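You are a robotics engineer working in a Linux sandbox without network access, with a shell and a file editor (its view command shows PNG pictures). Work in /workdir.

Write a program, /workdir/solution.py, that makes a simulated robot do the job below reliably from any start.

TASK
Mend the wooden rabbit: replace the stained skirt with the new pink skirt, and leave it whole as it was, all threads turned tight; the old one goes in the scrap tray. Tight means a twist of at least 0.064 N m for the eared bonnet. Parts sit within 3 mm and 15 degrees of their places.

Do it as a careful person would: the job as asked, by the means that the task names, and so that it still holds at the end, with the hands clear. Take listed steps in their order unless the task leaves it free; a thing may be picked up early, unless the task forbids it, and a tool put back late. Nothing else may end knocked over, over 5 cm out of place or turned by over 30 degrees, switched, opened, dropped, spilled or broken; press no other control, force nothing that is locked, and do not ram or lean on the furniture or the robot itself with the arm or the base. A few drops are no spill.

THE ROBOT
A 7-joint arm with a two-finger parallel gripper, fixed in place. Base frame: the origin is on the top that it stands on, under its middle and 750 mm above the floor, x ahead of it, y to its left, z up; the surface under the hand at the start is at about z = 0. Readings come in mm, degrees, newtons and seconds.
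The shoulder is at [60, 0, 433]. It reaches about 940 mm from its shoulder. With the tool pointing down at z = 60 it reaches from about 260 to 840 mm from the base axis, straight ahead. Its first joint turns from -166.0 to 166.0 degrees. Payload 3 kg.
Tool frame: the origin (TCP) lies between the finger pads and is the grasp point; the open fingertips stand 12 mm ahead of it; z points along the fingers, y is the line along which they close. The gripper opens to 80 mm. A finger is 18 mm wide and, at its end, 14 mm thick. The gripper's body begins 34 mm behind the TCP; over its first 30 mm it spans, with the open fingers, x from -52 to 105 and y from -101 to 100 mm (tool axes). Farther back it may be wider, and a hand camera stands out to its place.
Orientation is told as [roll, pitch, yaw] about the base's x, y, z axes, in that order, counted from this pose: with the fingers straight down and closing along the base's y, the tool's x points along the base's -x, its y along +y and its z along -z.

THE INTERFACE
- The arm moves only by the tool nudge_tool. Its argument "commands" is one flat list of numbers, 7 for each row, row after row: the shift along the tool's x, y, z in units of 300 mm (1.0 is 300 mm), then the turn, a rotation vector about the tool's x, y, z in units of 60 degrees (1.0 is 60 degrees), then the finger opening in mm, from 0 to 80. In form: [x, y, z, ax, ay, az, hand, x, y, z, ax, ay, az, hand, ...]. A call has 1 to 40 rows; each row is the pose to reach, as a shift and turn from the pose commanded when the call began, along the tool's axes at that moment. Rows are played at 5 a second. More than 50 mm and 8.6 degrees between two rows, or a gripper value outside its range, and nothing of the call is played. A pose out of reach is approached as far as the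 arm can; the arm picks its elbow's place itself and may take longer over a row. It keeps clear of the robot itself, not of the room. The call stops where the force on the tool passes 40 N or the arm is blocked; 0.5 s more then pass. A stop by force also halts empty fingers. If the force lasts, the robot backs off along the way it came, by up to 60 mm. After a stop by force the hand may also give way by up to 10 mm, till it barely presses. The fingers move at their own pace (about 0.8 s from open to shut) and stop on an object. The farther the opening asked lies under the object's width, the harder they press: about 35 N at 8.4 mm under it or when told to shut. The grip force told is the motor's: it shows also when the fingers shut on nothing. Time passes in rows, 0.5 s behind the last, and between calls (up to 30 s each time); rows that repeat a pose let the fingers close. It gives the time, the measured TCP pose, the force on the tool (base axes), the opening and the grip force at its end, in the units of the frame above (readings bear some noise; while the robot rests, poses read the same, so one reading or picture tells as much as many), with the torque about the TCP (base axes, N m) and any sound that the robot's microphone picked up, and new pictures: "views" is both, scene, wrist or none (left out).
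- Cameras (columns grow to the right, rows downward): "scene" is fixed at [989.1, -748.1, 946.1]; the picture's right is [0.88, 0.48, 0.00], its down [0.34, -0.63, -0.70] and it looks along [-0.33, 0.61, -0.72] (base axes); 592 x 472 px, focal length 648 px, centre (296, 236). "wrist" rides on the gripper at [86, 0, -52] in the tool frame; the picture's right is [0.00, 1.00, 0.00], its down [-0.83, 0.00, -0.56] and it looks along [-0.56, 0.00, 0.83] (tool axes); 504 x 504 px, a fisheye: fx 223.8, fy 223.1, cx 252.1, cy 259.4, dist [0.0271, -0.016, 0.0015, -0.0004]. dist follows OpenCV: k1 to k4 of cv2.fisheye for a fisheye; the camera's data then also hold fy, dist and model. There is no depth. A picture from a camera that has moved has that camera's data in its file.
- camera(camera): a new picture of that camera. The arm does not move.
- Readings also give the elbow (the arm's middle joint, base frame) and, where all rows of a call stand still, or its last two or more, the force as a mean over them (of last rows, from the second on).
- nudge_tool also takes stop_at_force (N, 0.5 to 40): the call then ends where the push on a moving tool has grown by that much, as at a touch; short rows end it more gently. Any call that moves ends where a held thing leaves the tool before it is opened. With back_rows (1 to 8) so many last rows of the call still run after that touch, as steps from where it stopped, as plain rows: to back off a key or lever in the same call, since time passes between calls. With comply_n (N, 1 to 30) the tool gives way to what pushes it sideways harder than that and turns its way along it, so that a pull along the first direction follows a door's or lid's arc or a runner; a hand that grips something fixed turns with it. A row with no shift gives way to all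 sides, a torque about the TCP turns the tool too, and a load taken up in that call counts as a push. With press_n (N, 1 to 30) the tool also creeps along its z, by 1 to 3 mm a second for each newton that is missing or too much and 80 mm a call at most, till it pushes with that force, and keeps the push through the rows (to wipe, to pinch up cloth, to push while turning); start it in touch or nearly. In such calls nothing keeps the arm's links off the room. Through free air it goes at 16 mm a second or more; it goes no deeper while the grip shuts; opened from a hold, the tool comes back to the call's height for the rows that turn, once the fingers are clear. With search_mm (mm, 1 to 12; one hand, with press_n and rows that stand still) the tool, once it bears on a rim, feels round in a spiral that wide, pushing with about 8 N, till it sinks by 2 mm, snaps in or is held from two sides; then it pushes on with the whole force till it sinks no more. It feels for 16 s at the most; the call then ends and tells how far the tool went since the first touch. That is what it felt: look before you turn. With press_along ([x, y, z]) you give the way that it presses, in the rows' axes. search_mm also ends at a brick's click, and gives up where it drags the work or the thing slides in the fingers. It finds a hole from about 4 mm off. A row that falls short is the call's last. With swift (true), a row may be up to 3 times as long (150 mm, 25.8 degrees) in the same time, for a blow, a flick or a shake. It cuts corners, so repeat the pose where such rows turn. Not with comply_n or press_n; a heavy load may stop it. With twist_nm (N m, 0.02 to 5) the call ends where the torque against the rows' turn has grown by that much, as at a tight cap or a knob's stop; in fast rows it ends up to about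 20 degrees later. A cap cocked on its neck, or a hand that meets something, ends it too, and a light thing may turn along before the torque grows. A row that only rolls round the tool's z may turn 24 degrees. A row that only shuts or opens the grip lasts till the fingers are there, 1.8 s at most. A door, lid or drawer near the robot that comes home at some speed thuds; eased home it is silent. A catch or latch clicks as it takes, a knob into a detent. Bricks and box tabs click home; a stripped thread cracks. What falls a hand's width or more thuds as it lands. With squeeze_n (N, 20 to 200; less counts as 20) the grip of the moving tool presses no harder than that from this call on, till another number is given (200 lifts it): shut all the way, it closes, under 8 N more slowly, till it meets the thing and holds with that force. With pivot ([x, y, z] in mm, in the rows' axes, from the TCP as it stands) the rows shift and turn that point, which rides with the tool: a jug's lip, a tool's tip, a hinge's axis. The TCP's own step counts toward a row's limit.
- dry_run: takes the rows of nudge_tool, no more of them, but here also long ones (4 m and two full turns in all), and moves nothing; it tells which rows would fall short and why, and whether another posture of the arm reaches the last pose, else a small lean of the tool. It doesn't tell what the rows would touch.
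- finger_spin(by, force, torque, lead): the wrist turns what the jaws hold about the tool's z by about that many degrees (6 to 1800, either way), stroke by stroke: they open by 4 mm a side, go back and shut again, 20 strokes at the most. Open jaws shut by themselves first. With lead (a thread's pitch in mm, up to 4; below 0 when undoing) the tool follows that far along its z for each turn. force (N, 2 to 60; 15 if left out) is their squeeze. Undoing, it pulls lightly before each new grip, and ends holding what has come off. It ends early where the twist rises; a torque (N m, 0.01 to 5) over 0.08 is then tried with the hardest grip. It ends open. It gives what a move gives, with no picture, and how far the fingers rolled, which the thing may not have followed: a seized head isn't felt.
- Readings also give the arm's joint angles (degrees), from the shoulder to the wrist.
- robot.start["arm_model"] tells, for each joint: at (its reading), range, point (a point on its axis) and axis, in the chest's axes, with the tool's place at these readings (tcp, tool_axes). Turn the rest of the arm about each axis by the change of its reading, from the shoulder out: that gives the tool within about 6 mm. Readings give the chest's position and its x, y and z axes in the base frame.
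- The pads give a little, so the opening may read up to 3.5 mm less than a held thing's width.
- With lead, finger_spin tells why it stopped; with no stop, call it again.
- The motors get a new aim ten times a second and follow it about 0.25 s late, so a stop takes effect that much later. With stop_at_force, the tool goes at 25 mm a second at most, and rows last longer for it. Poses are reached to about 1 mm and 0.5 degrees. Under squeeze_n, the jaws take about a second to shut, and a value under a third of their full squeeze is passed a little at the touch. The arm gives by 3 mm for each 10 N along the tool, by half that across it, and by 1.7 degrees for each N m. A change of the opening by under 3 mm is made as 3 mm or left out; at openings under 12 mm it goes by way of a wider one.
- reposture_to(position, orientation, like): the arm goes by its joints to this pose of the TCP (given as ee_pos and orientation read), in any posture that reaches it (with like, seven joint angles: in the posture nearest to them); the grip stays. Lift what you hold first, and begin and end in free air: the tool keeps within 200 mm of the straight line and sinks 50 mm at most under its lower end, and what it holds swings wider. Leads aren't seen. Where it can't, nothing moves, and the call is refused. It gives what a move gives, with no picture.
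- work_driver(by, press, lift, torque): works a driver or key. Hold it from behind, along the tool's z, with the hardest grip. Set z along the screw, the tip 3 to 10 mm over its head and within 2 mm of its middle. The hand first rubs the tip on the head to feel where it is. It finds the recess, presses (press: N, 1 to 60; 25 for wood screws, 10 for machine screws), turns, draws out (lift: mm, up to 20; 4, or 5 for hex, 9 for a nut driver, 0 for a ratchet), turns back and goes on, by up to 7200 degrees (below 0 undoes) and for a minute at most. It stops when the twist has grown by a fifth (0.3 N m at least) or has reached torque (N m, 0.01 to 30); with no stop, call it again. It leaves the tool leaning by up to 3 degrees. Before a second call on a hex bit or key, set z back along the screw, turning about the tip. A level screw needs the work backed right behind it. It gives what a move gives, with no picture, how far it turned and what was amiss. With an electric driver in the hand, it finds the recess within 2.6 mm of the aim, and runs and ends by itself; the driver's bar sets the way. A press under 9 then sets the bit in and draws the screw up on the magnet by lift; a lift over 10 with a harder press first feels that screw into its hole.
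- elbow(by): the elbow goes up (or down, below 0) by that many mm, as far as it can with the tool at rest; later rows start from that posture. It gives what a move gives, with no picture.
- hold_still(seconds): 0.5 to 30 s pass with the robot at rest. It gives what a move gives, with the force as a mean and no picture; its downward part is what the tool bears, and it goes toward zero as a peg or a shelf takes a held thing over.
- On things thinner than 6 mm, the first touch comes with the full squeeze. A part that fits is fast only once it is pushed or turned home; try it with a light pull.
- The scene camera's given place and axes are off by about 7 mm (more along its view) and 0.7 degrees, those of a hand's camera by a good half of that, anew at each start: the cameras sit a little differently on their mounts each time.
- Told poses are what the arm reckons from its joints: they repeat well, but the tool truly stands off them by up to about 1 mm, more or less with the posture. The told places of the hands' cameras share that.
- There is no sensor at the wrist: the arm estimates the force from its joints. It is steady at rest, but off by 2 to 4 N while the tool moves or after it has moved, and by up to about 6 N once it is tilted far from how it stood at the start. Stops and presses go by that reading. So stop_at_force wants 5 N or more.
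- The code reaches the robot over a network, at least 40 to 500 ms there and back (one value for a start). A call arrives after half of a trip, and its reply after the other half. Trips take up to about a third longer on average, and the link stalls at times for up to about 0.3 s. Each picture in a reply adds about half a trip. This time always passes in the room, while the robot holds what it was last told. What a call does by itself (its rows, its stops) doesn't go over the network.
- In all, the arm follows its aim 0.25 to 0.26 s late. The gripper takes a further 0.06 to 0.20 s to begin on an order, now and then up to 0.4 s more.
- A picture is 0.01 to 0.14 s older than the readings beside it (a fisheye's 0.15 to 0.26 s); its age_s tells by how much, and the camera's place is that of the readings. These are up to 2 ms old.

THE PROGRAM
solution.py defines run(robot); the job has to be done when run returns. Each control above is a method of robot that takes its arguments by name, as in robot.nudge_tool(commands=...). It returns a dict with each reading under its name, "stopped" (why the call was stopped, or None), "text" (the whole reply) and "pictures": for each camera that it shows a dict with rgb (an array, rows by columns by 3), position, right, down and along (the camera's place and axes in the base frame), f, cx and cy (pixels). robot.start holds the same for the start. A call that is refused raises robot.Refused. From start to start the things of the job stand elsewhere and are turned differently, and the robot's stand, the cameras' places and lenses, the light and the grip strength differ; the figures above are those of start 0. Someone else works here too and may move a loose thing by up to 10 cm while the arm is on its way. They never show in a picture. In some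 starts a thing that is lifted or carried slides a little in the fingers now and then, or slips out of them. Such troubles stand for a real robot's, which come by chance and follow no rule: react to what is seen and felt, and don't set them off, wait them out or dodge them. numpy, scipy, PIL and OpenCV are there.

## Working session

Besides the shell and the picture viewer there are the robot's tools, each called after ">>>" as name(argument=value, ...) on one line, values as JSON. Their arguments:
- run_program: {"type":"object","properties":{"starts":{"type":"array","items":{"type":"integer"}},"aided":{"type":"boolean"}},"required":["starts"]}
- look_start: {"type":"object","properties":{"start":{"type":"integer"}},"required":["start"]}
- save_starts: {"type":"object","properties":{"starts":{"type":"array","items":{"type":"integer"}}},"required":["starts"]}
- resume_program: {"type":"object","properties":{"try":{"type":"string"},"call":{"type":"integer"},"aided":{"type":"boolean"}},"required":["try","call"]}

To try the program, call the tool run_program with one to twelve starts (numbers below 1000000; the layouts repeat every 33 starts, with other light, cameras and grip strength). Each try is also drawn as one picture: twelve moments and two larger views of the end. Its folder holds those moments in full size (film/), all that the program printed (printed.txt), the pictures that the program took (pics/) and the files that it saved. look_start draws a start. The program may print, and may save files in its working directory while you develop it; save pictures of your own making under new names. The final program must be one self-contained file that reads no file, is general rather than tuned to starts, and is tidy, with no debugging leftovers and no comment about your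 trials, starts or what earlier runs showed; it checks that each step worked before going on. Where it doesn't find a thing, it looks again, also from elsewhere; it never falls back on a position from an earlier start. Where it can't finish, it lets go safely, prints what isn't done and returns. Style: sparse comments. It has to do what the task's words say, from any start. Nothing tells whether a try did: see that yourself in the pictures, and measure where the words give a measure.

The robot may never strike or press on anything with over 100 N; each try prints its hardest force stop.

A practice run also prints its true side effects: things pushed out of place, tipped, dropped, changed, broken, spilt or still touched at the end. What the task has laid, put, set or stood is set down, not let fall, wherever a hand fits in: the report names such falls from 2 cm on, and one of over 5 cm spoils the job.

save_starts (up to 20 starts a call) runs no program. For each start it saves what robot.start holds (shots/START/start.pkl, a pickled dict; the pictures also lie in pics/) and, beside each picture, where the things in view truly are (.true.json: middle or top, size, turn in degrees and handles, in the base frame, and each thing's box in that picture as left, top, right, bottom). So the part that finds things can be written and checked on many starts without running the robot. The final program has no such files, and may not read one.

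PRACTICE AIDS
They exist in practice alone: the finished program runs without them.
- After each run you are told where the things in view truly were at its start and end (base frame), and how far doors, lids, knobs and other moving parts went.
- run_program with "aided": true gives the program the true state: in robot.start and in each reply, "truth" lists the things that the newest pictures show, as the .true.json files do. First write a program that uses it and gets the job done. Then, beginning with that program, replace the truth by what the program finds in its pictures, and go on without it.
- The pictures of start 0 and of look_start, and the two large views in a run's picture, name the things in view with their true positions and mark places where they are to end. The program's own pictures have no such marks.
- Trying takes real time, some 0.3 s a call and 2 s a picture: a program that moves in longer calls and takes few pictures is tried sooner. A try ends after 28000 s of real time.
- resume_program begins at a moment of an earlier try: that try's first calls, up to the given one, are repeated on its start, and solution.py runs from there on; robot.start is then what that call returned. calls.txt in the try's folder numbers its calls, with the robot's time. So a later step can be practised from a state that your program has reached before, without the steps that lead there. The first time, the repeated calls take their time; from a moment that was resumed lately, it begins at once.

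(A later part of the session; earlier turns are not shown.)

```bash
cd /workdir; cat src/00_head.py src/20_arm.py src/50_ways.py
```

```text
"""Mend the wooden rabbit: take it apart, swap the stained skirt for the pink one, rebuild it."""
import copy
from contextlib import suppress
from dataclasses import dataclass, replace
from itertools import product

import cv2
import numpy as np
from scipy import ndimage
from scipy.spatial.transform import Rotation

UP = np.array([0.0, 0.0, 1.0])
DOWN = np.diag([-1.0, 1.0, -1.0])
CAMERA, FINGERTIP = np.array([86.0, 0, -52]), np.array([-9.0, 0, 12])
CAMERA_AXES = np.array([[0, 1, 0], [-0.828, 0, -0.561], [-0.561, 0, 0.828]])
# The robot's own stand: a slab (middle, half sizes) on a round foot, and a mast (place, radius).
SLAB, FOOT, MAST = (np.array([-30, 45, 85]), np.array([171, 176, 16])), 125, (np.array([-170, 172]), 45)


class Trouble(Exception):
    """A step that did not work out."""


def unit(v):
    return v / np.maximum(np.linalg.norm(v, axis=-1, keepdims=True), 1e-9)


def wrap(angle, period=360):
    return (angle + period / 2) % period - period / 2


def ray(heading):
    h = np.radians(heading)
    return np.stack([np.cos(h), np.sin(h), 0 * h], -1)


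def bearing(v):
    return np.degrees(np.arctan2(v[1], v[0]))


def at(p, z):
    return np.array([p[0], p[1], z], float)


def turn(rotvec):
    return Rotation.from_rotvec(rotvec, degrees=True).as_matrix()


def rotvec(R):
    return Rotation.from_matrix(R).as_rotvec(degrees=True)


def under_slab(points, margin):
    return (np.abs(points - SLAB[0]) < SLAB[1] + margin)[..., :2].all(-1)


def slab_depth(origin, rays):
    """How many of their own lengths the rays go till they meet the slab."""
    faces = (SLAB[0] + np.outer((-1, 1), SLAB[1]) - origin) / (rays[..., None, :] + 1e-9)
    enter, leave = faces.min(-2).max(-1), faces.max(-2).min(-1)
    return np.where((enter > 0) & (enter < leave), enter, np.inf)


def aim(heading, dip):
    """Tool axes for fingers that point along a heading, dip degrees below level, camera on top."""
    u, d = ray(heading), np.radians(dip)
    z = u * np.cos(d) - UP * np.sin(d)
    x = u * np.sin(d) + UP * np.cos(d)
    return np.stack([x, np.cross(z, x), z], -1)


# ---------------------------------------------------------------- moving the arm

CARRY = 10  # mm a row: a part is carried slowly
GENTLE, FIRM = 20, 200  # squeeze: a firm one throws a rounded part far if it slips


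class Slip(Trouble):
    """The held part has left the fingers."""


class Bump(Trouble):
    """The arm has run into something."""


class OutOfReach(Trouble):
    """The arm has stopped short of a pose."""


class NoWay(Trouble):
    """The arm can't get to where it is wanted."""


class Arm:
    """Keeps the commanded pose (p, R) apart from the measured one (tcp, tool).

    An opening under `least` means that the held part is gone."""

    def __init__(self, robot):
        self.robot, self.kin = robot, Kinematics(robot.start)
        self.opening, self.least, self.mount = 80, -1, np.zeros(6)
        self.cast = colour_cast(robot.start["pictures"]["wrist"])
        self.read(robot.start)
        self.sync()

    @property
    def loaded(self):
        return self.least > 0

    def read(self, reply):
        self.reply, self.width = reply, reply["width"]
        self.q, self.tcp = np.array(reply["joint angles"]), np.array(reply["ee_pos"], float)
        self.tool = Rotation.from_euler("xyz", reply["orientation"], degrees=True).as_matrix() @ DOWN

    def sync(self):
        self.p, self.R = self.tcp, self.tool

    def rows(self, poses):
        rows = [[*self.R.T @ (p - self.p) / 300, *rotvec(self.R.T @ R) / 60, self.opening] for p, R in poses]
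        return np.ravel(rows).tolist()

    def follow(self, poses, **options):
        """Plays the poses; tells whether a touch ended them."""
        for i in range(0, len(poses), 40):
            chunk = poses[i:i + 40]
            self.read(self.robot.nudge_tool(commands=self.rows(chunk), **options))
            try:
                self.check()
            except Trouble as trouble:
                self.sync()
                if "stop_at_force" in options and isinstance(trouble, Bump):
                    return True
                raise
            self.p, self.R = chunk[-1]
        return False

    def line(self, p, R, step):
        shift, spin = p - self.p, rotvec(R @ self.R.T)
        count = int(np.ceil(max(np.linalg.norm(shift) / step, np.linalg.norm(spin) / 7, 1)))
        return [(self.p + shift * i / count, turn(spin * i / count) @ self.R) for i in range(1, count + 1)]

    def move(self, p, R=None, step=None, **options):
        return self.follow(self.line(p, self.R if R is None else R, step or (CARRY if self.loaded else 30)), **options)

    def feel(self, p, R=None, step=5, force=6, **options):
        """A guarded move; tells whether it met something."""
        return self.move(p, R, step, stop_at_force=force, **options)

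    def reach(self, p, R=None, force=7, **options):
        """A guarded move that has to get there. The force reading is noisy, so a stop counts only if it repeats."""
        for attempt in range(5):
            before = self.tcp
            if not self.feel(p, R, force=force, **options):
                return
            if attempt and np.linalg.norm(self.tcp - before) < 1.5:
                break
        raise Trouble("something is in the hand's way")

    def lower(self, p, slack=4):
        """Goes down until something bears, which should be no more than `slack` over p."""
        if self.p[2] > p[2] + slack + 2:
            self.reach(p + (slack + 2) * UP)
        for _ in range(6):
            before = self.tcp[2]
            if not self.feel(p - 20 * UP, step=1.5, force=5):
                raise Trouble("the part found nothing to stand on")
            if self.tcp[2] < p[2] + 2 or before - self.tcp[2] < 0.5:
                break
        if self.tcp[2] > p[2] + slack:
            raise Trouble("the part would not go down")

    def settle(self):
        """Takes out what the arm lags behind its command."""
        p, R = self.p, self.R
        self.move(2 * p - self.tcp, R @ self.tool.T @ R)
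        self.p, self.R = p, R

    def wiggle(self, p):
        """Rubs in small circles round p."""
        self.follow([(p + 1.2 * ray(heading), self.R) for heading in range(0, 540, 36)] + [(p, self.R)])

    def roll(self, angle, press=0, pitch=0, rate=8):
        """Turns about the upright, rising as on a thread and held down by `press` meanwhile."""
        angles = np.linspace(0, angle, int(np.ceil(abs(angle) / rate)) + 1)
        poses = [(self.p + pitch * a / 360 * UP, turn(a * UP) @ self.R) for a in angles]
        self.follow([(p - press * UP, R) for p, R in poses] + poses[-1:])

    def fingers(self, opening, squeeze=FIRM):
        self.opening = opening
        self.follow([(self.p, self.R)], squeeze_n=squeeze)

    def glide(self, q):
        """Takes the tool slowly along the way that it would go to the posture."""
        p, R = self.kin.forward(np.linspace(self.q, q, 41))[:2]
        rows = (np.linalg.norm(np.diff(p, axis=0), axis=1).sum() / CARRY
                + np.linalg.norm(rotvec(R[1:] @ R[:-1].swapaxes(1, 2)), axis=1).sum() / 5)
        picks = np.linspace(40, 0, min(int(rows) + 1, 40), endpoint=False).astype(int)[::-1]
        self.read(self.robot.nudge_tool(commands=self.rows(zip(p[picks], R[picks]))))
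        self.sync()
        with suppress(OutOfReach):
            self.check()

    def reposture(self, q, longest=70):
        """Goes to a posture by the joints, in steps short enough to keep to the straight way between them."""
        longest = min(longest, 25) if self.loaded else longest
        begin, count = self.q, int((np.abs(q - self.q) / (1, 1, 1, 1, 1, 1, 2.5)).max() // longest) + 1
        for i in range(1, count + 1):
            like = begin + (q - begin) * i / count
            p, R = (value[0] for value in self.kin.forward(like[None])[:2])
            orientation = Rotation.from_matrix(R @ DOWN).as_euler("xyz", degrees=True)
            try:
                if self.loaded:
                    self.glide(like)
                self.read(self.robot.reposture_to(position=p.tolist(), orientation=orientation.tolist(), like=like.tolist()))
            except self.robot.Refused:
                if longest < 20:
                    raise
                return self.reposture(q, longest / 2)
            self.sync()
            self.check()

    def check(self):
        stopped = self.reply["stopped"]
        if "held thing" in (stopped or "") or self.width < self.least:
            raise Slip("the part slipped in the fingers")
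        if stopped:
            raise Bump(stopped)
        if "out of reach" in self.reply["text"]:
            raise OutOfReach("a pose was out of reach")

    def wait(self, seconds=0.5):
        self.read(self.robot.hold_still(seconds=seconds))

    def look(self):
        self.wait()
        self.check()
        return View(self.robot.camera(camera="wrist")["pictures"]["wrist"], self.cast, self.mount, self.width)


# ---------------------------------------------------------------- grips and ways

ROD, ABOVE, HOVER, TRAY_FLOOR, BAND_OPENING, HOOK_OPENING, BODICE_DEPTH = 171, 217, 150, 4, 60, 33, 34
ORDER = ("pink skirt", "bodice", "collar", "head", "bonnet")
ANY_SIDE = range(0, 360, 6)


@dataclass
class Handling:
    """How a part is handled on the rod: `dips` gives the TCP's height over its foot for each dip of the fingers."""
    seat: float
    width: float
    opening: float
    sides: list
    dips: dict
    skew_cost: float
    waist: float
    safe_tilt: float


def about(*angles):
    return [side + angle for side in (0, 180) for angle in angles]


PARTS = {
    "stained skirt": Handling(22, 54.7, 76, ANY_SIDE, {20: 21}, 0, waist=21, safe_tilt=38),
    "pink skirt": Handling(22, 54.7, 76, ANY_SIDE, {33: 21}, 0, waist=21, safe_tilt=38),
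    "bodice": Handling(72, 49.5, 72, about(-10, 0, 10, 75, 90, 105), {40: 28}, 3, waist=27, safe_tilt=24),
    "collar": Handling(110, 43, 66, ANY_SIDE, {45: 15.5}, 0, waist=5, safe_tilt=40),
    "head": Handling(120, 44, 70, about(-30, -15, 0, 15, 30), dict.fromkeys((45, 60, 75, 90), 21.5), 0.7, waist=21, safe_tilt=14),
    "bonnet": Handling(161, 6, 50, about(90), {90: 39}, 0, waist=15, safe_tilt=42)}


@dataclass(eq=False)
class Grip:
    """The tool's place and axes in a part's own axes."""
    p: np.ndarray
    R: np.ndarray
    cost: float = 0
    opening: float = 76

    @staticmethod
    def of(part, p, R):
        return Grip((p - part.p) @ part.R, part.R.T @ R)

    def on(self, part):
        return part.p + part.R @ self.p, part.R @ self.R


def rod_grips(name):
    """The grips for a part on the rod. The head is best held from above, with its face toward the camera."""
    part = PARTS[name]
    for side, (dip, height) in product(part.sides, part.dips.items()):
        blind = name == "head" and abs(wrap(side)) > 90
        skew = min(part.skew_cost * (wrap(side, 180) / 20) ** 2, 3)
        yield Grip(height * UP, aim(side, dip), skew + (max(part.dips) - dip) / 15 + 3 * blind)


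GRIPS = {name: list(rod_grips(name)) for name in PARTS}


def ahead(R):
    return np.cross(UP, R[:, 1])


def lowest(dip):
    """The TCP's height at which the hand meets the table."""
    return np.interp(dip, (20, 30, 34, 38, 60, 90, 116, 120), (34.4, 23.9, 19.3, 15.5, 15.1, 13, 16, 22))


def landing(part, grip, dips=range(21, 121, 2)):
    """The held part's most nearly upright pose on the table, with its cost, among the hand's dips."""
    options = []
    for dip in dips:
        pose = part.resting(np.zeros(3), aim(0, dip) @ grip.R.T)
        drop = max(lowest(dip) - grip.on(pose)[0][2], 0)
        lean = pose.tilt / PARTS[part.name].safe_tilt
        options.append((drop + min(3 * lean ** 2, 7 + lean / 2), pose.shift(drop * UP)))
    return min(options, key=lambda option: option[0])


def free_grips(part, cramped):
    """Grips on a part that lies or stands anyhow, to set it down again as nearly upright as can be.

    In a cramped place it is also taken askew, with the fingertips, and with the fingers no wider open than they must be."""
    handling, lying = PARTS[part.name], 25 < part.tilt < 155
    squares = bearing(part.R[:, 2]) + np.array(about(-12, 0, 12)) if lying else part.facing + np.array(handling.sides)
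    p = part.p + part.R[:, 2] * (handling.dips[90] if part.name == "bonnet" and not lying else handling.waist)
    extras = [(6, 0), (6, -12), (6, 12)] if cramped else [(-3 * lying, 0)]
    points, grips = SURFACES[part.name] @ part.R.T + part.p, []
    for heading, dip, (back, roll) in product(ANY_SIDE if cramped else squares, (33, 45, 55, 65, 78, 90, 100, 110, 117), extras):
        R = aim(heading, dip) @ turn(roll * UP)
        spots = (points - p) @ R
        back = max(back, (lowest(dip) + abs(roll) / 1.5 + points[:, 2].min() + 1 - p[2]) / -R[2, 2], -32 - spots[:, 2].min())
        width = 2 * np.abs(spots[np.abs(spots[:, 0]) < 14, 1]).max()
        if back < 16 and (width < 70 or not cramped):
            grip, skew = Grip.of(part, p - back * R[:, 2], R), np.abs(wrap(heading - squares)).min() * (part.name != "head")
            cost = landing(part, grip, range(21, 121, 4))[0] + (max(back, 0) / 8) ** 2 + 5 * abs(R[:, 1] @ part.R[:, 2])
            grips.append(replace(grip, cost=cost + skew / 5, opening=min(6 * np.ceil(width / 6) + 10, 76) if cramped else 76))
    return grips


def make_way(choice, cost, poses):
    return Way(choice, cost, *(np.array(column) for column in zip(*poses)))


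def table_way(grip, part, cost=0, slide=0):
    """Straight down to a part's place; with `slide`, down behind it and then on a slant."""
    p, R = grip.on(part)
    back = p - slide * ahead(R)
    poses = [(at(back, HOVER), R), (back + np.interp(slide, (0, 15, 45), (55, 25, 4)) * UP, R), (p, R)]
    return make_way((grip, part, slide), cost + bool(slide), poses)


def rod_way(name, grip, stand, facing, window=0, cost=0):
    """From a lookout behind the rod, over it, and down to the part's seat.

    For the bonnet the hand goes on to roll a quarter turn to either side of the angle `window`."""
    seat = PARTS[name].seat
    p, R = grip.on(Thing(name, at(stand.p, seat), facing))
    top = at(p, max(ABOVE, p[2] - seat + ROD + 7))
    poses = [(top - (70 if R[2, 2] > -0.9 else 60) * ahead(R), R), (top, R)]
    if name == "bonnet":
        poses += [(p, turn(angle * UP) @ R) for angle in (0, window, window - 90, window, window + 90)]
    elif name == "pink skirt":
        # Steeply held, the camera would meet the rod: the hand swivels flat about the pads on the way down.
        flat = turn(R[:, 1] * (np.degrees(np.arcsin(-R[2, 2])) - 20))
        pads = at(p, seat + 12.5)
        low = pads + flat @ (p - pads)
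        poses += [(at(p, 135), R), (at(low, 95), flat @ R), (low, flat @ R)]
    else:
        poses += [((top + p) / 2, R), (p, R)]
    return make_way((grip, facing, window), cost + grip.cost, poses)
```

```bash
cd /workdir; cat src/80_job.py
```

```text
# ---------------------------------------------------------------- the job

PITCH, THREAD, STEPS = 1.0, 1080, 200
PRESS, HARD_PRESS = 1.3, 3.5  # mm; under the hard one the stand slips at about 0.3 N m
RISE = PITCH * THREAD / 360
FEELERS = [np.zeros(3), *(2 * ray(np.arange(0, 360, 60))), *(4 * ray(np.arange(15, 360, 36)))]


class Job(Scout):
    """`turns` is how many degrees the bonnet is screwed on, `heading` which way the rabbit faced at first."""

    def __init__(self, robot):
        super().__init__(robot)
        self.turns, self.heading, self.drags_left, self.turn_backs_left = THREAD, 0, 4, 3
        self.upset = self.fit_grip = self.tight = self.unchecked = False

    @property
    def scrapped(self):
        return any(self.named("tray").footprint(part.middle) < -18 for part in self.loose
                   if part.name == "stained skirt" and part not in self.lost)

    def work(self):
        troubles = []
        for _ in range(STEPS):
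            try:
                if not self.step():
                    return
            except (Trouble, self.robot.Refused) as trouble:
                print(f"Setback: {trouble}.")
                troubles.append(str(trouble))
                if self.way and not self.lost and not isinstance(trouble, Slip):
                    self.planner.failed.append(self.way)
                if isinstance(trouble, NoWay):
                    self.fit_grip = False
                if self.stack and isinstance(trouble, Bump):
                    self.lose(self.stand)
                self.upset, self.way = True, None
                if troubles[-6:].count(troubles[-1]) == 6:
                    break
        raise Trouble("too much went wrong")

    def step(self):
        """Does what comes next; tells whether there was anything to do."""
        if self.upset:
            self.recover()
        elif not self.stack:
            self.survey()
            self.wrong, self.heading = self.stack[1], self.stand.facing
        elif self.lost:
            self.find(self.lost[-1])
        elif self.held and self.fit_grip and self.held.name == "stained skirt":
            self.scrap()
        elif self.held and self.fit_grip and self.held.name == self.next_part():
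            self.put_on()
        elif self.held:
            self.park()
        elif self.unchecked:
            self.inspect()
        elif self.drags_left and self.named("stained skirt") in self.stack and not self.pink_steps()[0]:
            self.drags_left -= 1
            self.drag(self.named("pink skirt"))
        elif self.wrong in self.stack or self.next_part():
            self.pick_up(self.stack[-1] if self.wrong in self.stack else self.named(self.next_part()))
        elif not self.tight and self.turn_backs_left and not -10 < wrap(self.stand.facing - self.heading) < 25:
            self.turn_back()
        elif not self.tight:
            self.tighten()
        else:
            return False
        return True

    def next_part(self):
        if self.wrong in self.stack or len(self.stack) > len(ORDER):
            return None
        return ORDER[len(self.stack) - 1] if self.scrapped else "stained skirt"

    def recover(self):
        """Sees whether the part is still in the hand, and takes the hand up into free air."""
        arm = self.arm
        arm.wait(1)
        self.track()
        if self.held and arm.width < arm.least:
            self.lose(self.held)
            self.held = None
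        if self.held and self.held.name == "bodice" and arm.width < 2 * arm.least - 3:
            self.fit_grip = False  # it has twisted off its shoulders
        if not self.held:
            arm.least = -1
            arm.fingers(max(arm.opening, 66))
        self.upset = False
        clear = max([ABOVE] + [thing.p[2] + thing.height + 20 for thing in self.stack if thing.footprint(arm.p) < 50])
        if arm.p[2] < clear - 3:
            with suppress(OutOfReach):
                arm.reach(at(arm.p, clear), force=9)

    def find(self, thing):
        if thing.name in ("stand", "tray"):
            self.find_fixture(thing)
        elif self.find_part(thing) and self.wrong not in self.stack and (thing.name == "stained skirt" or self.askew(thing)):
            self.wrong = thing
        self.lost.remove(thing)
        self.blind.append((thing.p, self.missed_from))
        self.missed_from = np.zeros(3)

    def askew(self, part):
        return part.name not in ROUND and abs(wrap(part.facing - self.stand.facing)) > 10

    def pinch(self, name, width):
        self.arm.fingers(0, FIRM if name == "bonnet" else GENTLE)
        if abs(self.arm.width - width) > 4 if width else self.arm.width < 4:
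            raise Trouble(f"the fingers missed the {name}")

    def grasp(self, part, fit_grip=True):
        """Shuts the fingers on the part, which they centre."""
        arm, across = self.arm, self.arm.tool[:, 1]
        sideways = part.name == "bodice" and abs(across @ part.R[:, 0]) > 0.7
        try:
            self.pinch(part.name, fit_grip and (BODICE_DEPTH if sideways else PARTS[part.name].width))
        except Trouble:
            self.lost += [part] * (part in self.loose)
            raise
        part.shift(at(across, 0) * (across @ (arm.tcp - part.middle)))
        (self.stack if part in self.stack else self.loose).remove(part)
        self.held, self.grip, self.fit_grip = part, Grip.of(part, arm.tcp, arm.tool), fit_grip
        arm.least = 0.5 * arm.width
        self.wrong = None if part is self.wrong else self.wrong

    def put(self, onto, pose):
        """Counts the held part as standing at the pose."""
        self.adopt([self.held], [pose])
        onto.append(self.held)
        self.held, self.arm.least = None, -1

    def descend(self, grip, part, slide=0, thing=None):
        """Goes down to just over the grip on the part, which lies as the thing does that is measured on the way."""
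        arm, thing = self.arm, thing or part
        for stage in (0, 1):
            before = thing.copy()
            self.locate([thing])
            if part is not thing:
                part.shift(thing.p - before.p)
            way = table_way(grip, part, slide=slide)
            arm.move(at(way.p[stage], arm.p[2]), way.R[0])
            arm.reach(way.p[1] if stage == 0 else way.p[2] + 3 * UP if part is thing else way.p[2] + 12 * UP)
        return way

    def lift_away(self, slide=0):
        arm = self.arm
        if slide:
            arm.reach(arm.p + 4 * UP - slide * ahead(arm.R))
        arm.reach(at(arm.p, 80))
        arm.move(at(arm.p, HOVER))

    def pick_up(self, part):
        """Picks up the part, or first one that is in its way."""
        fixed = ("tray", "stained skirt") if self.scrapped else ("tray",)
        part = self.obstacle(part, [thing for thing in self.loose if thing.name not in fixed]) or part
        (self.take_off if part in self.stack else self.fetch)(part)

    def fetch(self, part):
        arm, others = self.arm, self.besides(part)
        ways = [] if part.name == "stained skirt" else self.fit_ways(part, others, self.onward_ways(part))
        free = [] if ways and ways[0].cost < 22 else self.free_ways(part, others)
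        if not ways and not free:
            return self.drag(part)
        fit_grip = not free or part.name == "stained skirt" and part.tilt < 1
        grip, _, slide = self.go(free or ways).choice
        arm.fingers(grip.opening if free else PARTS[part.name].opening)
        way = self.descend(grip, part, slide)
        if arm.feel(way.p[2], step=1.5, force=5):
            arm.move(arm.p + 0.7 * UP)
        self.grasp(part, fit_grip)
        self.lift_away(slide)

    def drag(self, part):
        arm = self.arm
        grip, goal, slide = self.go(self.drag_ways(part, self.besides(part))).choice
        arm.fingers(BAND_OPENING)
        arm.reach(self.descend(grip, part, slide).p[2])
        self.lose(part)
        arm.fingers(HOOK_OPENING, GENTLE)
        arm.reach(*grip.on(goal), force=12)
        self.adopt([part], [goal])
        arm.fingers(BAND_OPENING)
        self.lift_away()

    def park(self):
        arm, part = self.arm, self.held
        self.check_grip(self.look())
        ways = [] if self.fit_grip else self.regrip_ways(part, self.grip)
        planned = self.go(ways or self.foresee(self.parking_ways(part, self.grip, self.things)))
        seen = self.check_grip(self.look())
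        pose = landing(part, self.grip, np.degrees(np.arctan2(-arm.R[2, 2], arm.R[2, 0])) + np.arange(-6, 7))[1]
        pose.shift(at(planned.choice[1].middle, 0), turn(bearing(ahead(arm.R)) * UP))
        p, R = self.grip.on(pose)
        arm.move(at(p, HOVER), R)
        arm.lower(p, 8 if seen else 45)
        arm.move(arm.p + 0.7 * UP)
        self.put(self.loose, stood_up(pose) if pose.tilt < 70 else pose)
        self.lost += [part] * (pose.tilt > PARTS[part.name].safe_tilt / 2 or not (self.fit_grip or part.name in ROUND))
        arm.fingers(PARTS[part.name].opening if self.fit_grip else 76)
        self.lift_away()
        if not self.lost:
            self.locate([part])

    def scrap(self):
        arm, part, tray = self.arm, self.held, self.named("tray")
        self.check_grip(self.look())
        ways = self.tray_ways(part, self.grip)
        self.fit_grip = bool(ways)
        pose = self.go(ways).choice[1].copy()
        self.descend(self.grip, pose, thing=tray)
        arm.lower(self.grip.on(pose)[0], 8)
        self.put(self.loose, stood_up(pose, TRAY_FLOOR))
        arm.fingers(63)
        self.lift_away()
        self.locate([part], slack=18)

    def over_rod(self, part, grips=None, spins=(0,)):
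        """Takes the hand over the rod, measuring the rabbit on the way. Gives the way down and its choices."""
        arm = self.arm
        grip, facing, window = self.go(self.rod_ways(part, grips, spins)).choice
        facing -= self.stand.facing
        if not self.held:
            arm.fingers(PARTS[part.name].opening)
        for stage in (0, 1):
            view = self.look()
            if self.held:
                self.fit_grip = self.check_grip(view) and self.held.tilt < 25
                if not self.fit_grip:
                    raise Trouble(f"the {part.name} has slid in the fingers")
                grip = self.grip
            self.locate(self.stack, [view])
            way = rod_way(part.name, grip, self.stand, facing + self.stand.facing, window)
            arm.move(way.p[stage], way.R[0])
            if stage == 0:
                arm.reach(way.p[1])
        return way

    def screw(self, way, angle, press=PRESS):
        """Turns the gripped bonnet in strokes. Pressing on it keeps the stand from turning along."""
        arm, bonnet, sense, roll = self.arm, self.stack[-1], np.sign(angle), -way.choice[2]
        while angle:
            if 90 - sense * roll < min(abs(angle), 30):
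                arm.fingers(PARTS["bonnet"].opening)
                arm.roll(-180 * sense, rate=20)
                roll -= 180 * sense
                self.pinch("bonnet", PARTS["bonnet"].width)
            stroke = sense * min(abs(angle), 100 - sense * roll)
            arm.roll(stroke, press, PITCH, 8 if abs(angle) > 60 else 3)
            bonnet.shift(PITCH * stroke / 360 * UP, turn(stroke * UP), bonnet.p)
            angle, roll, self.turns = angle - stroke, roll + stroke, max(self.turns - stroke, 0)

    def grip_bonnet(self):
        way = self.over_rod(self.stack[-1])
        self.arm.reach(way.p[2] + PITCH * (THREAD - self.turns) / 360 * UP)
        self.arm.settle()
        self.pinch("bonnet", PARTS["bonnet"].width)
        self.tight, self.unchecked = False, True
        return way

    def leave_rod(self, way):
        arm = self.arm
        arm.reach(at(arm.p, ABOVE))
        arm.move(arm.p, way.R[0])
        arm.move(way.p[0])

    def take_off(self, part):
        arm = self.arm
        if part.name != "bonnet":
            way = self.over_rod(part)
            arm.reach(way.p[-1])
            self.grasp(part)
            return self.leave_rod(way)
        way = self.grip_bonnet()
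        self.screw(way, self.turns + 90 if self.turns else 180)
        low, wrong = arm.p, self.wrong
        self.grasp(part)
        arm.move(at(low, ABOVE), step=2)
        if self.hangs():
            arm.move(at(low, ABOVE), step=2)
            arm.move(low - PRESS * UP, step=1)
            self.put(self.stack, Thing(part.name, at(self.stand.p, PARTS[part.name].seat + RISE), part.facing))
            self.wrong = wrong
            raise Trouble("the bonnet is still on its thread")
        self.leave_rod(way)

    def thread(self, p):
        """Feels the held part's hole onto the rod; at p the part would stand on the rod's tip."""
        arm = self.arm
        arm.fingers(0)
        arm.settle()
        touches = [p[2] - 1.5]
        for offset in FEELERS:
            arm.move(p + offset + 4 * UP)
            for rubbed in (False, True):
                if rubbed:
                    arm.wiggle(at(p + offset, arm.tcp[2] - 2))
                arm.feel(p + offset - 12 * UP, step=1.5, force=5)
                if arm.tcp[2] < np.median(touches) - 3.5:
                    return offset
                touches.append(arm.tcp[2])
            arm.move(at(arm.p, p[2] + 4))
        self.fit_grip = False
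        raise Trouble(f"the {self.held.name} would not go onto the rod")

    def put_on(self):
        arm, part = self.arm, self.held
        self.check_grip(self.look())
        spins = ANY_SIDE if part.name in ROUND else (0,)
        if not self.rod_ways(part, [self.grip], spins):
            self.fit_grip = False
            return
        way = self.over_rod(part, [self.grip], spins)
        facing = way.choice[1]
        offset = self.thread(self.grip.on(Thing(part.name, at(self.stand.p, ROD), facing))[0])
        pose = Thing(part.name, at(self.stand.p, PARTS[part.name].seat), facing)
        if part.name == "bonnet":
            arm.lower(way.p[2] + offset + RISE * UP)
            self.put(self.stack, pose.shift(RISE * UP))
            self.turns, self.unchecked = 0, True
            self.screw(way, 40 - THREAD)
        else:
            for p, R in zip(way.p[2:-1], way.R[2:-1]):
                arm.reach(p + offset, R, force=9, squeeze_n=GENTLE if part.name == "pink skirt" else FIRM)
            arm.lower(way.p[-1] + offset)
            self.put(self.stack, pose)
            self.unchecked = part.name == "head"
        arm.fingers(PARTS[part.name].opening)
        self.leave_rod(way)

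    def turn_back(self):
        """Lifts the rabbit a little by its bonnet and undoes the turn that the screwing has given it."""
        self.turn_backs_left -= 1
        way = self.grip_bonnet()
        angle, turns = wrap(self.heading - self.stand.facing) + 4, self.turns
        self.screw(way, angle, press=-5)
        self.turns = turns
        for part in self.stack[:-1]:
            part.shift(0, turn(angle * UP), part.p)
        self.arm.fingers(PARTS["bonnet"].opening)
        self.leave_rod(way)

    def tighten(self):
        """Turns the bonnet home. It is tight once it drags the whole rabbit round against the table's friction."""
        bonnet, facing, owed = self.stack[-1], self.stand.facing, THREAD - self.turns
        owed += wrap(bonnet.facing - facing - owed)
        self.turns = THREAD - owed
        way = self.grip_bonnet()
        if owed > 60:
            self.screw(way, 40 - owed)
        else:
            self.screw(way, -max(owed, 0) - 11, HARD_PRESS)
        self.arm.fingers(PARTS["bonnet"].opening)
        self.leave_rod(way)
        self.inspect()
        left = wrap(bonnet.facing - self.stand.facing)
        self.tight = owed <= 60 and wrap(facing - self.stand.facing) > 5.5 and (left < 3.5 or owed - left < 3)
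        if self.askew(bonnet) and (self.tight or left < 0) and self.wrong not in self.stack:
            self.wrong = bonnet
        if not self.tight:
            raise Trouble("the bonnet is not tight yet")

    def inspect(self):
        """Measures the rabbit from all sides; a part that sits askew or too high has to be put on again."""
        views = self.tour(at(self.stand.p, 90), (BESIDE,) * 3 + (LOW,), 90)
        self.locate(self.stack, views)
        for part in [part for part in self.stack if part.name not in ROUND]:
            if part.name == "head" and part is not self.stack[-1]:
                part.R = self.stand.R  # the bonnet's brim hides its face
                continue
            score, pose = self.seated(views, part)
            if score:
                part.R = pose.R
                if part.name in ("bodice", "head") and self.wrong not in self.stack:
                    self.wrong = part if self.askew(part) or abs(pose.p[2] - PARTS[part.name].seat) > 2.5 else None
        self.unchecked = False

    def give_up(self):
        """Sets down what the hand holds, on the table or else in the tray, and tells what is left undone."""
        self.wrong = None
        for set_down in (self.park, self.scrap, self.park):
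            try:
                self.recover()
                if self.held:
                    set_down()
            except (Trouble, self.robot.Refused) as trouble:
                print(f"Setback while clearing the hand: {trouble}.")
        on = [part.name for part in self.stack[1:]]
        undone = [f"the {name} is not on the rabbit" for name in ORDER if name not in on]
        undone += ["the stained skirt is not in the tray"] * (not self.scrapped) + ["the bonnet is not tight"] * (not self.tight)
        print("Not done: " + ("; ".join(undone) or "the rabbit has not been checked") + ".")


def run(robot):
    job = Job(robot)
    try:
        job.work()
    except Trouble as trouble:
        print(f"Giving up: {trouble}.")
        job.give_up()
```

```bash
cd /workdir; cat src/60_bench.py; grep -n "ROUND" src/*.py
```

```text
# ---------------------------------------------------------------- where things are, and where they can go

def cheapest(ways):
    return sorted(ways, key=lambda way: way.cost)


def distinct(ways):
    """The cheapest way for each choice."""
    return cheapest({way.choice: way for way in cheapest(ways)[::-1]}.values())


def anneal(costs, clashes, chains=150):
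    """Seeks one option for each step so that their costs and clashes sum up low.

    Tells for each option of the first step what it adds to the later steps' costs, at best."""
    random = np.random.default_rng(0)
    picks = [random.integers(len(options), size=chains) for options in costs]
    both = {**clashes, **{(j, i): clash.T for (i, j), clash in clashes.items()}}

    def clashing(step):
        return sum((clash[picks[i]] for (i, j), clash in both.items() if j == step), np.zeros((chains, len(costs[step]))))

    for heat, step in product(np.geomspace(6, 0.05, 30), range(len(costs))):
        totals = costs[step] + clashing(step)
        picks[step] = (totals - heat * random.gumbel(size=totals.shape)).argmin(1)
    later = sum(options[pick] for options, pick in zip(costs[1:], picks[1:]))
    later = later + sum(clash[picks[i], picks[j]] for (i, j), clash in clashes.items() if i)
    extras = (later[:, None] + clashing(0)).min(0)
    return extras - extras.min()


class Bench:
    """The rabbit as it stands (`stack`), the things on the table (`loose`) and the part in the hand.

    `wrong` is the lowest part that has to come off the rod, `wanted` are ways that a loose part has to be moved out of."""

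    def __init__(self, arm, room):
        self.arm, self.room, self.planner = arm, room, Planner(arm, room)
        self.stack, self.loose, self.wanted, self.held, self.grip, self.wrong = [], [], [], None, None, None

    @property
    def stand(self):
        return self.stack[0]

    @property
    def things(self):
        return self.stack + self.loose

    def named(self, name):
        return next(thing for thing in [*self.things, self.held] if thing and thing.name == name)

    def besides(self, part):
        return [thing for thing in self.things if thing.name != part.name]

    def scrap_heap(self):
        """The stained skirt where it is to end."""
        return Thing("stained skirt", at(self.named("tray").p, TRAY_FLOOR))

    def floor(self, p):
        """The point under p on the table, in the tray or on the stand's base."""
        return at(p, TRAY_FLOOR * (self.named("tray").footprint(p) < 0) + 9 * (self.stand.footprint(p) < 0))

    def rod_ways(self, part, grips=None, spins=(0,)):
        """Ways to the part's seat. A round part may be spun from the way it should face."""
        facing = part.facing if part in self.stack else self.stand.facing
        windows = range(-90, 91, 30) if part.name == "bonnet" else (0,)
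        ways = [rod_way(part.name, grip, self.stand, facing + spin, window, 6 * (spin and part.name == "collar"))
                for grip in grips or GRIPS[part.name] for spin in spins for window in windows]
        for way in ways:  # a part that slips should not land by the table's edge
            behind = self.stand.p - np.outer((70, 150), ahead(way.R[0]))
            way.cost += 2 * np.exp(-self.room.brink[self.room.cells(behind)] / 50).sum()
        others = [thing for thing in self.loose if thing.name != part.name]
        return self.planner.rank(ways, others, PARTS[part.name].opening, self.stack, least=0 if grips else 2)

    def table_ways(self, part, costs, others, opening=None, slides=(0, 45)):
        """Ways to a part on the table, for the grips that have a cost."""
        ways = [table_way(grip, part, cost, slide) for grip, cost in costs.items() for slide in slides]
        return self.planner.rank(ways, others, opening or PARTS[part.name].opening, limit=50 + len(ways) // 30)

    def free_ways(self, part, others):
        ways = []
        for cramped in (False, True):
            grips = [] if ways and ways[0].cost < 10 else free_grips(part, cramped)
            for opening in {grip.opening for grip in grips}:
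                costs = {grip: grip.cost + (76 - opening) / 8 for grip in grips if grip.opening == opening}
                ways = cheapest(ways + self.table_ways(part, costs, others, opening))
        return ways

    def onward_ways(self, part):
        """For each grip, its ways to the rod."""
        onward = {}
        for way in self.rod_ways(part):
            onward.setdefault(way.choice[0], []).append(way)
        return onward

    def fit_ways(self, part, others, onward):
        """Ways to an upright part with a grip that also takes it onto the rod."""
        if part.tilt > 1 or not onward:
            return []
        if part.name == "pink skirt":
            return self.table_ways(part, dict.fromkeys(GRIPS[part.name], 0), others)
        costs = {grip: ways[0].cost for grip, ways in onward.items()}
        ways = self.table_ways(part, {**dict.fromkeys(GRIPS[part.name] * (part.name == "collar"), 12), **costs}, others)
        for way in ways:
            way.cost += min((np.abs(rod.q[0] - way.q[0])[:6].max() for rod in onward.get(way.choice[0], ())), default=0) / 120
        return cheapest(ways)

    def drag_ways(self, part, others):
        """Ways to pull an upright skirt to a more open place, with the fingertips hooked round its band."""
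        if "skirt" not in part.name or part.tilt > 1:
            return []
        tools = [aim(side, dip) for side in range(0, 360, 3) for dip in (40, 47, 52, 56, 60, 66)]
        hooks = {Grip(39 * UP + 3 * ahead(R) - R @ FINGERTIP, R): 0 for R in tools}
        reaches, ways = {way.choice[0]: way for way in self.table_ways(part, hooks, others, BAND_OPENING, (0, 15, 45))[::-1]}, []
        for heading in range(0, 360, 15):
            track = part.p + np.outer((0, 20, 40, 60), ray(heading))
            gaps, space = self.room.gaps(track + 5 * UP, part.radius, others), self.room.gaps(track + 70 * UP, 0, [self.stand])
            inland = self.room.inland[self.room.cells(track[-1])]
            if gaps.min() > min(gaps[0] - 1, 6) and space[-1] > space[0] + 15 and inland > part.radius:
                for (grip, reach), spin in product(reaches.items(), range(-30, 31, 6)):
                    goal = Thing(part.name, track[-1], part.facing + spin)
                    away = table_way(grip, goal)
                    if max(ray(heading) @ ahead(way.R[0]) for way in (reach, away)) < -0.15:
                        ways.append(Way((grip, goal, reach.choice[2]), reach.cost - space[-1] / 10,
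                                        np.vstack([reach.p, away.p[::-1]]), np.vstack([reach.R, away.R])))
        return self.planner.rank(ways, others, BAND_OPENING)

    def tray_ways(self, part, grip):
        """Ways to set the part into the tray; the hand may have to be steeper than it holds the part."""
        tray, ways = self.named("tray"), []
        for dip in (45, 55, 70, 90):
            cost, pose = landing(part, grip, [dip])
            for heading in ANY_SIDE if pose.tilt < PARTS[part.name].safe_tilt else ():
                ways.append(table_way(grip, pose.copy().shift(at(tray.p, TRAY_FLOOR), turn(heading * UP)), cost / 2))
        return self.planner.rank(ways, self.besides(part), 64, load=part.radius)

    def parking_ways(self, part, grip, others):
        """Ways to bare places, from different sides and spread over the table."""
        others, opening = [*others, self.scrap_heap()], PARTS[part.name].opening
        places, space = self.room.grid[::2, ::2], self.room.inland[::2, ::2] - part.radius
        beside = np.min([thing.footprint(places) for thing in others], 0) - part.radius
        costs = (tightness(beside) + tightness(space - 4)) / 2 + 3 * np.exp(-space / 35)
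        costs += np.linalg.norm(places - self.stand.p, axis=-1) / 200
        costs += sum(9 * (np.linalg.norm(places - at(old.p[-1], 0), axis=-1) < 30) for old in self.planner.failed)
        free = (space > 4) & (beside > 8)
        picks = np.argsort(costs[free])[:1500]
        places, costs, upright = places[free][picks], costs[free][picks], landing(part, grip)[1]
        poses = [upright.copy().shift(0, turn(heading * UP)) for heading in range(0, 360, 10)]
        gaps = np.array([self.planner.hand_gaps(places + p, R, others, opening) for p, R in map(grip.on, poses)])
        options = np.argwhere(gaps > 2)[np.argsort((costs + tightness(gaps))[gaps > 2])]
        keys = np.c_[places[options[:, 1], :2], 10 * options[:, 0]]
        coarse, fine = (np.sort(np.unique(keys // size, axis=0, return_index=True)[1]) for size in ((40, 40, 120), (20, 20, 40)))
        options = options[list(dict.fromkeys([*coarse[:160], *fine]))[:240]]
        ways = [table_way(grip, poses[i].copy().shift(places[j]), costs[j]) for i, j in options]
        return self.planner.rank(ways, others, opening, load=part.radius, limit=240)

    def laying_ways(self, part, grip):
        """Ways to lay the part on its side so that the next grip can stand it up."""
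        ways, tried, others = [], [], self.besides(part)
        for way in self.foresee(self.parking_ways(part, grip, others)):
            pose = way.choice[1]
            lying = part.resting(at(pose.middle, 0), aim(bearing(pose.R[:, 2]), 0))
            if len(tried) < 30 and len(ways) < 9 and all(
                    np.linalg.norm(lying.p - old.p) > 40 or lying.R[:, 2] @ old.R[:, 2] < 0.8 for old in tried):
                tried.append(lying)
                ways += [replace(way, cost=way.cost + then.cost) for then in self.free_ways(lying, others)[:1]]
        return cheapest(ways)

    def regrip_ways(self, part, grip):
        """Ways to set the part down where it can be taken with a better grip."""
        pose, others = landing(part, grip)[1], self.besides(part)
        if pose.tilt > PARTS[part.name].safe_tilt:
            return self.laying_ways(part, grip)
        rods = distinct(self.rod_ways(part))
        if not rods:
            return []
        best = rods[0].choice[0]
        spins = {round(bearing(ahead(best.R)) - bearing(ahead(rod.choice[0].R))): rod.cost for rod in rods[::-1]}
        spins = dict.fromkeys(range(0, 360, 20), 0) if part.name in ROUND else spins
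        ways = []
        for then, (spin, cost) in product(distinct(self.foresee(self.parking_ways(part, best, others))), spins.items()):
            goal = then.choice[1]
            spun = turn((goal.facing + spin - stood_up(pose).facing) * UP)
            ways.append(table_way(grip, pose.copy().shift(at(goal.p, 0), spun), then.cost + cost))
        return self.planner.rank(ways, others, 76, load=part.radius, limit=120)

    def pink_steps(self):
        """The ways to take the pink skirt once the rod is bare; if it is hemmed in, also those to shift it."""
        pink = self.named("pink skirt")
        others = [self.stand, self.scrap_heap(), *(thing for thing in self.loose if thing is not pink)]
        ways = self.table_ways(pink, dict.fromkeys(GRIPS[pink.name], 0), others)
        return [ways] if ways else [self.free_ways(pink, others), self.parking_ways(pink, GRIPS[pink.name][0], others)]

    def legs(self, part):
        """The ways to a part, and those to where it is to go."""
        here = self.rod_ways(part) if part in self.stack else self.free_ways(part, self.besides(part))
        if part.name == "stained skirt":
            return [here, self.tray_ways(part, GRIPS[part.name][0])]
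        return [here] if part in self.stack else [here, self.rod_ways(part)]

    def obstacle(self, part, movable):
        """The one of the movable parts, if any, that has to be moved before the part can be."""
        self.wanted = []
        for other in [] if all(self.legs(part)) else [other for other in movable if other is not part]:
            self.loose.remove(other)
            legs = self.legs(part)
            self.loose.append(other)
            if all(legs):
                self.wanted = legs
                return other

    def foresee(self, ways):
        """Adds to ways that park the held part what its place will cost the steps to come."""
        due = self.stack[self.stack.index(self.wrong):] if self.wrong in self.stack else []
        if not ways or not (due or self.wanted):
            return ways
        steps, parks = [ways, *self.wanted], [0]
        for part in due[::-1]:
            steps.append(self.rod_ways(part))
            if steps[-1] and part is not self.wrong:
                parks.append(len(steps))
                steps.append(self.parking_ways(part, steps[-1][0].choice[0], self.stack[:self.stack.index(part)] + self.loose))
        if due and self.wrong.name == "stained skirt":
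            steps += [self.tray_ways(self.wrong, GRIPS[self.wrong.name][0]), *self.pink_steps(), self.rod_ways(self.named("pink skirt"))]
        steps = [distinct(step) for step in steps]
        clashes = {(i, j): self.planner.clashes([way.choice[1] for way in steps[i]], steps[j])
                   for i in parks for j in range(i + 1, len(steps)) if steps[i] and steps[j]}
        extras = anneal([np.array([way.cost for way in step] or [0]) for step in steps], clashes)
        extras = dict(zip((way.choice for way in steps[0]), extras))
        return cheapest(replace(way, cost=way.cost + extras[way.choice]) for way in ways)


def stood_up(pose, level=0):
    """The part as it stands once it has rocked onto its foot."""
    axis = pose.R[:, 2]
    upright = Thing(pose.name, at(pose.p, level))
    upright.R = turn(unit(np.cross(axis, UP)) * pose.tilt) @ pose.R
    return upright
src/12_shapes.py:64:ROUND = ("stained skirt", "pink skirt", "collar")
src/17_fit.py:185:    spins = range(0, 180, 15) if lead.name == "tray" else [0] if lead.name in ROUND else range(0, 360, 20)
src/17_fit.py:201:        rolls = [0] if level or part.name in ROUND else range(0, 360, 180 if part.name == "bonnet" else step)
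src/17_fit.py:202:        headings = [0] if level and part.name in ROUND else range(0, 360, step // (1 + (len(rolls) < 3)))
src/60_bench.py:181:        spins = dict.fromkeys(range(0, 360, 20), 0) if part.name in ROUND else spins
src/80_job.py:108:        return part.name not in ROUND and abs(wrap(part.facing - self.stand.facing)) > 10
src/80_job.py:202:        self.lost += [part] * (pose.tilt > PARTS[part.name].safe_tilt / 2 or not (self.fit_grip or part.name in ROUND))
src/80_job.py:312:        spins = ANY_SIDE if part.name in ROUND else (0,)
src/80_job.py:370:        for part in [part for part in self.stack if part.name not in ROUND]:
```

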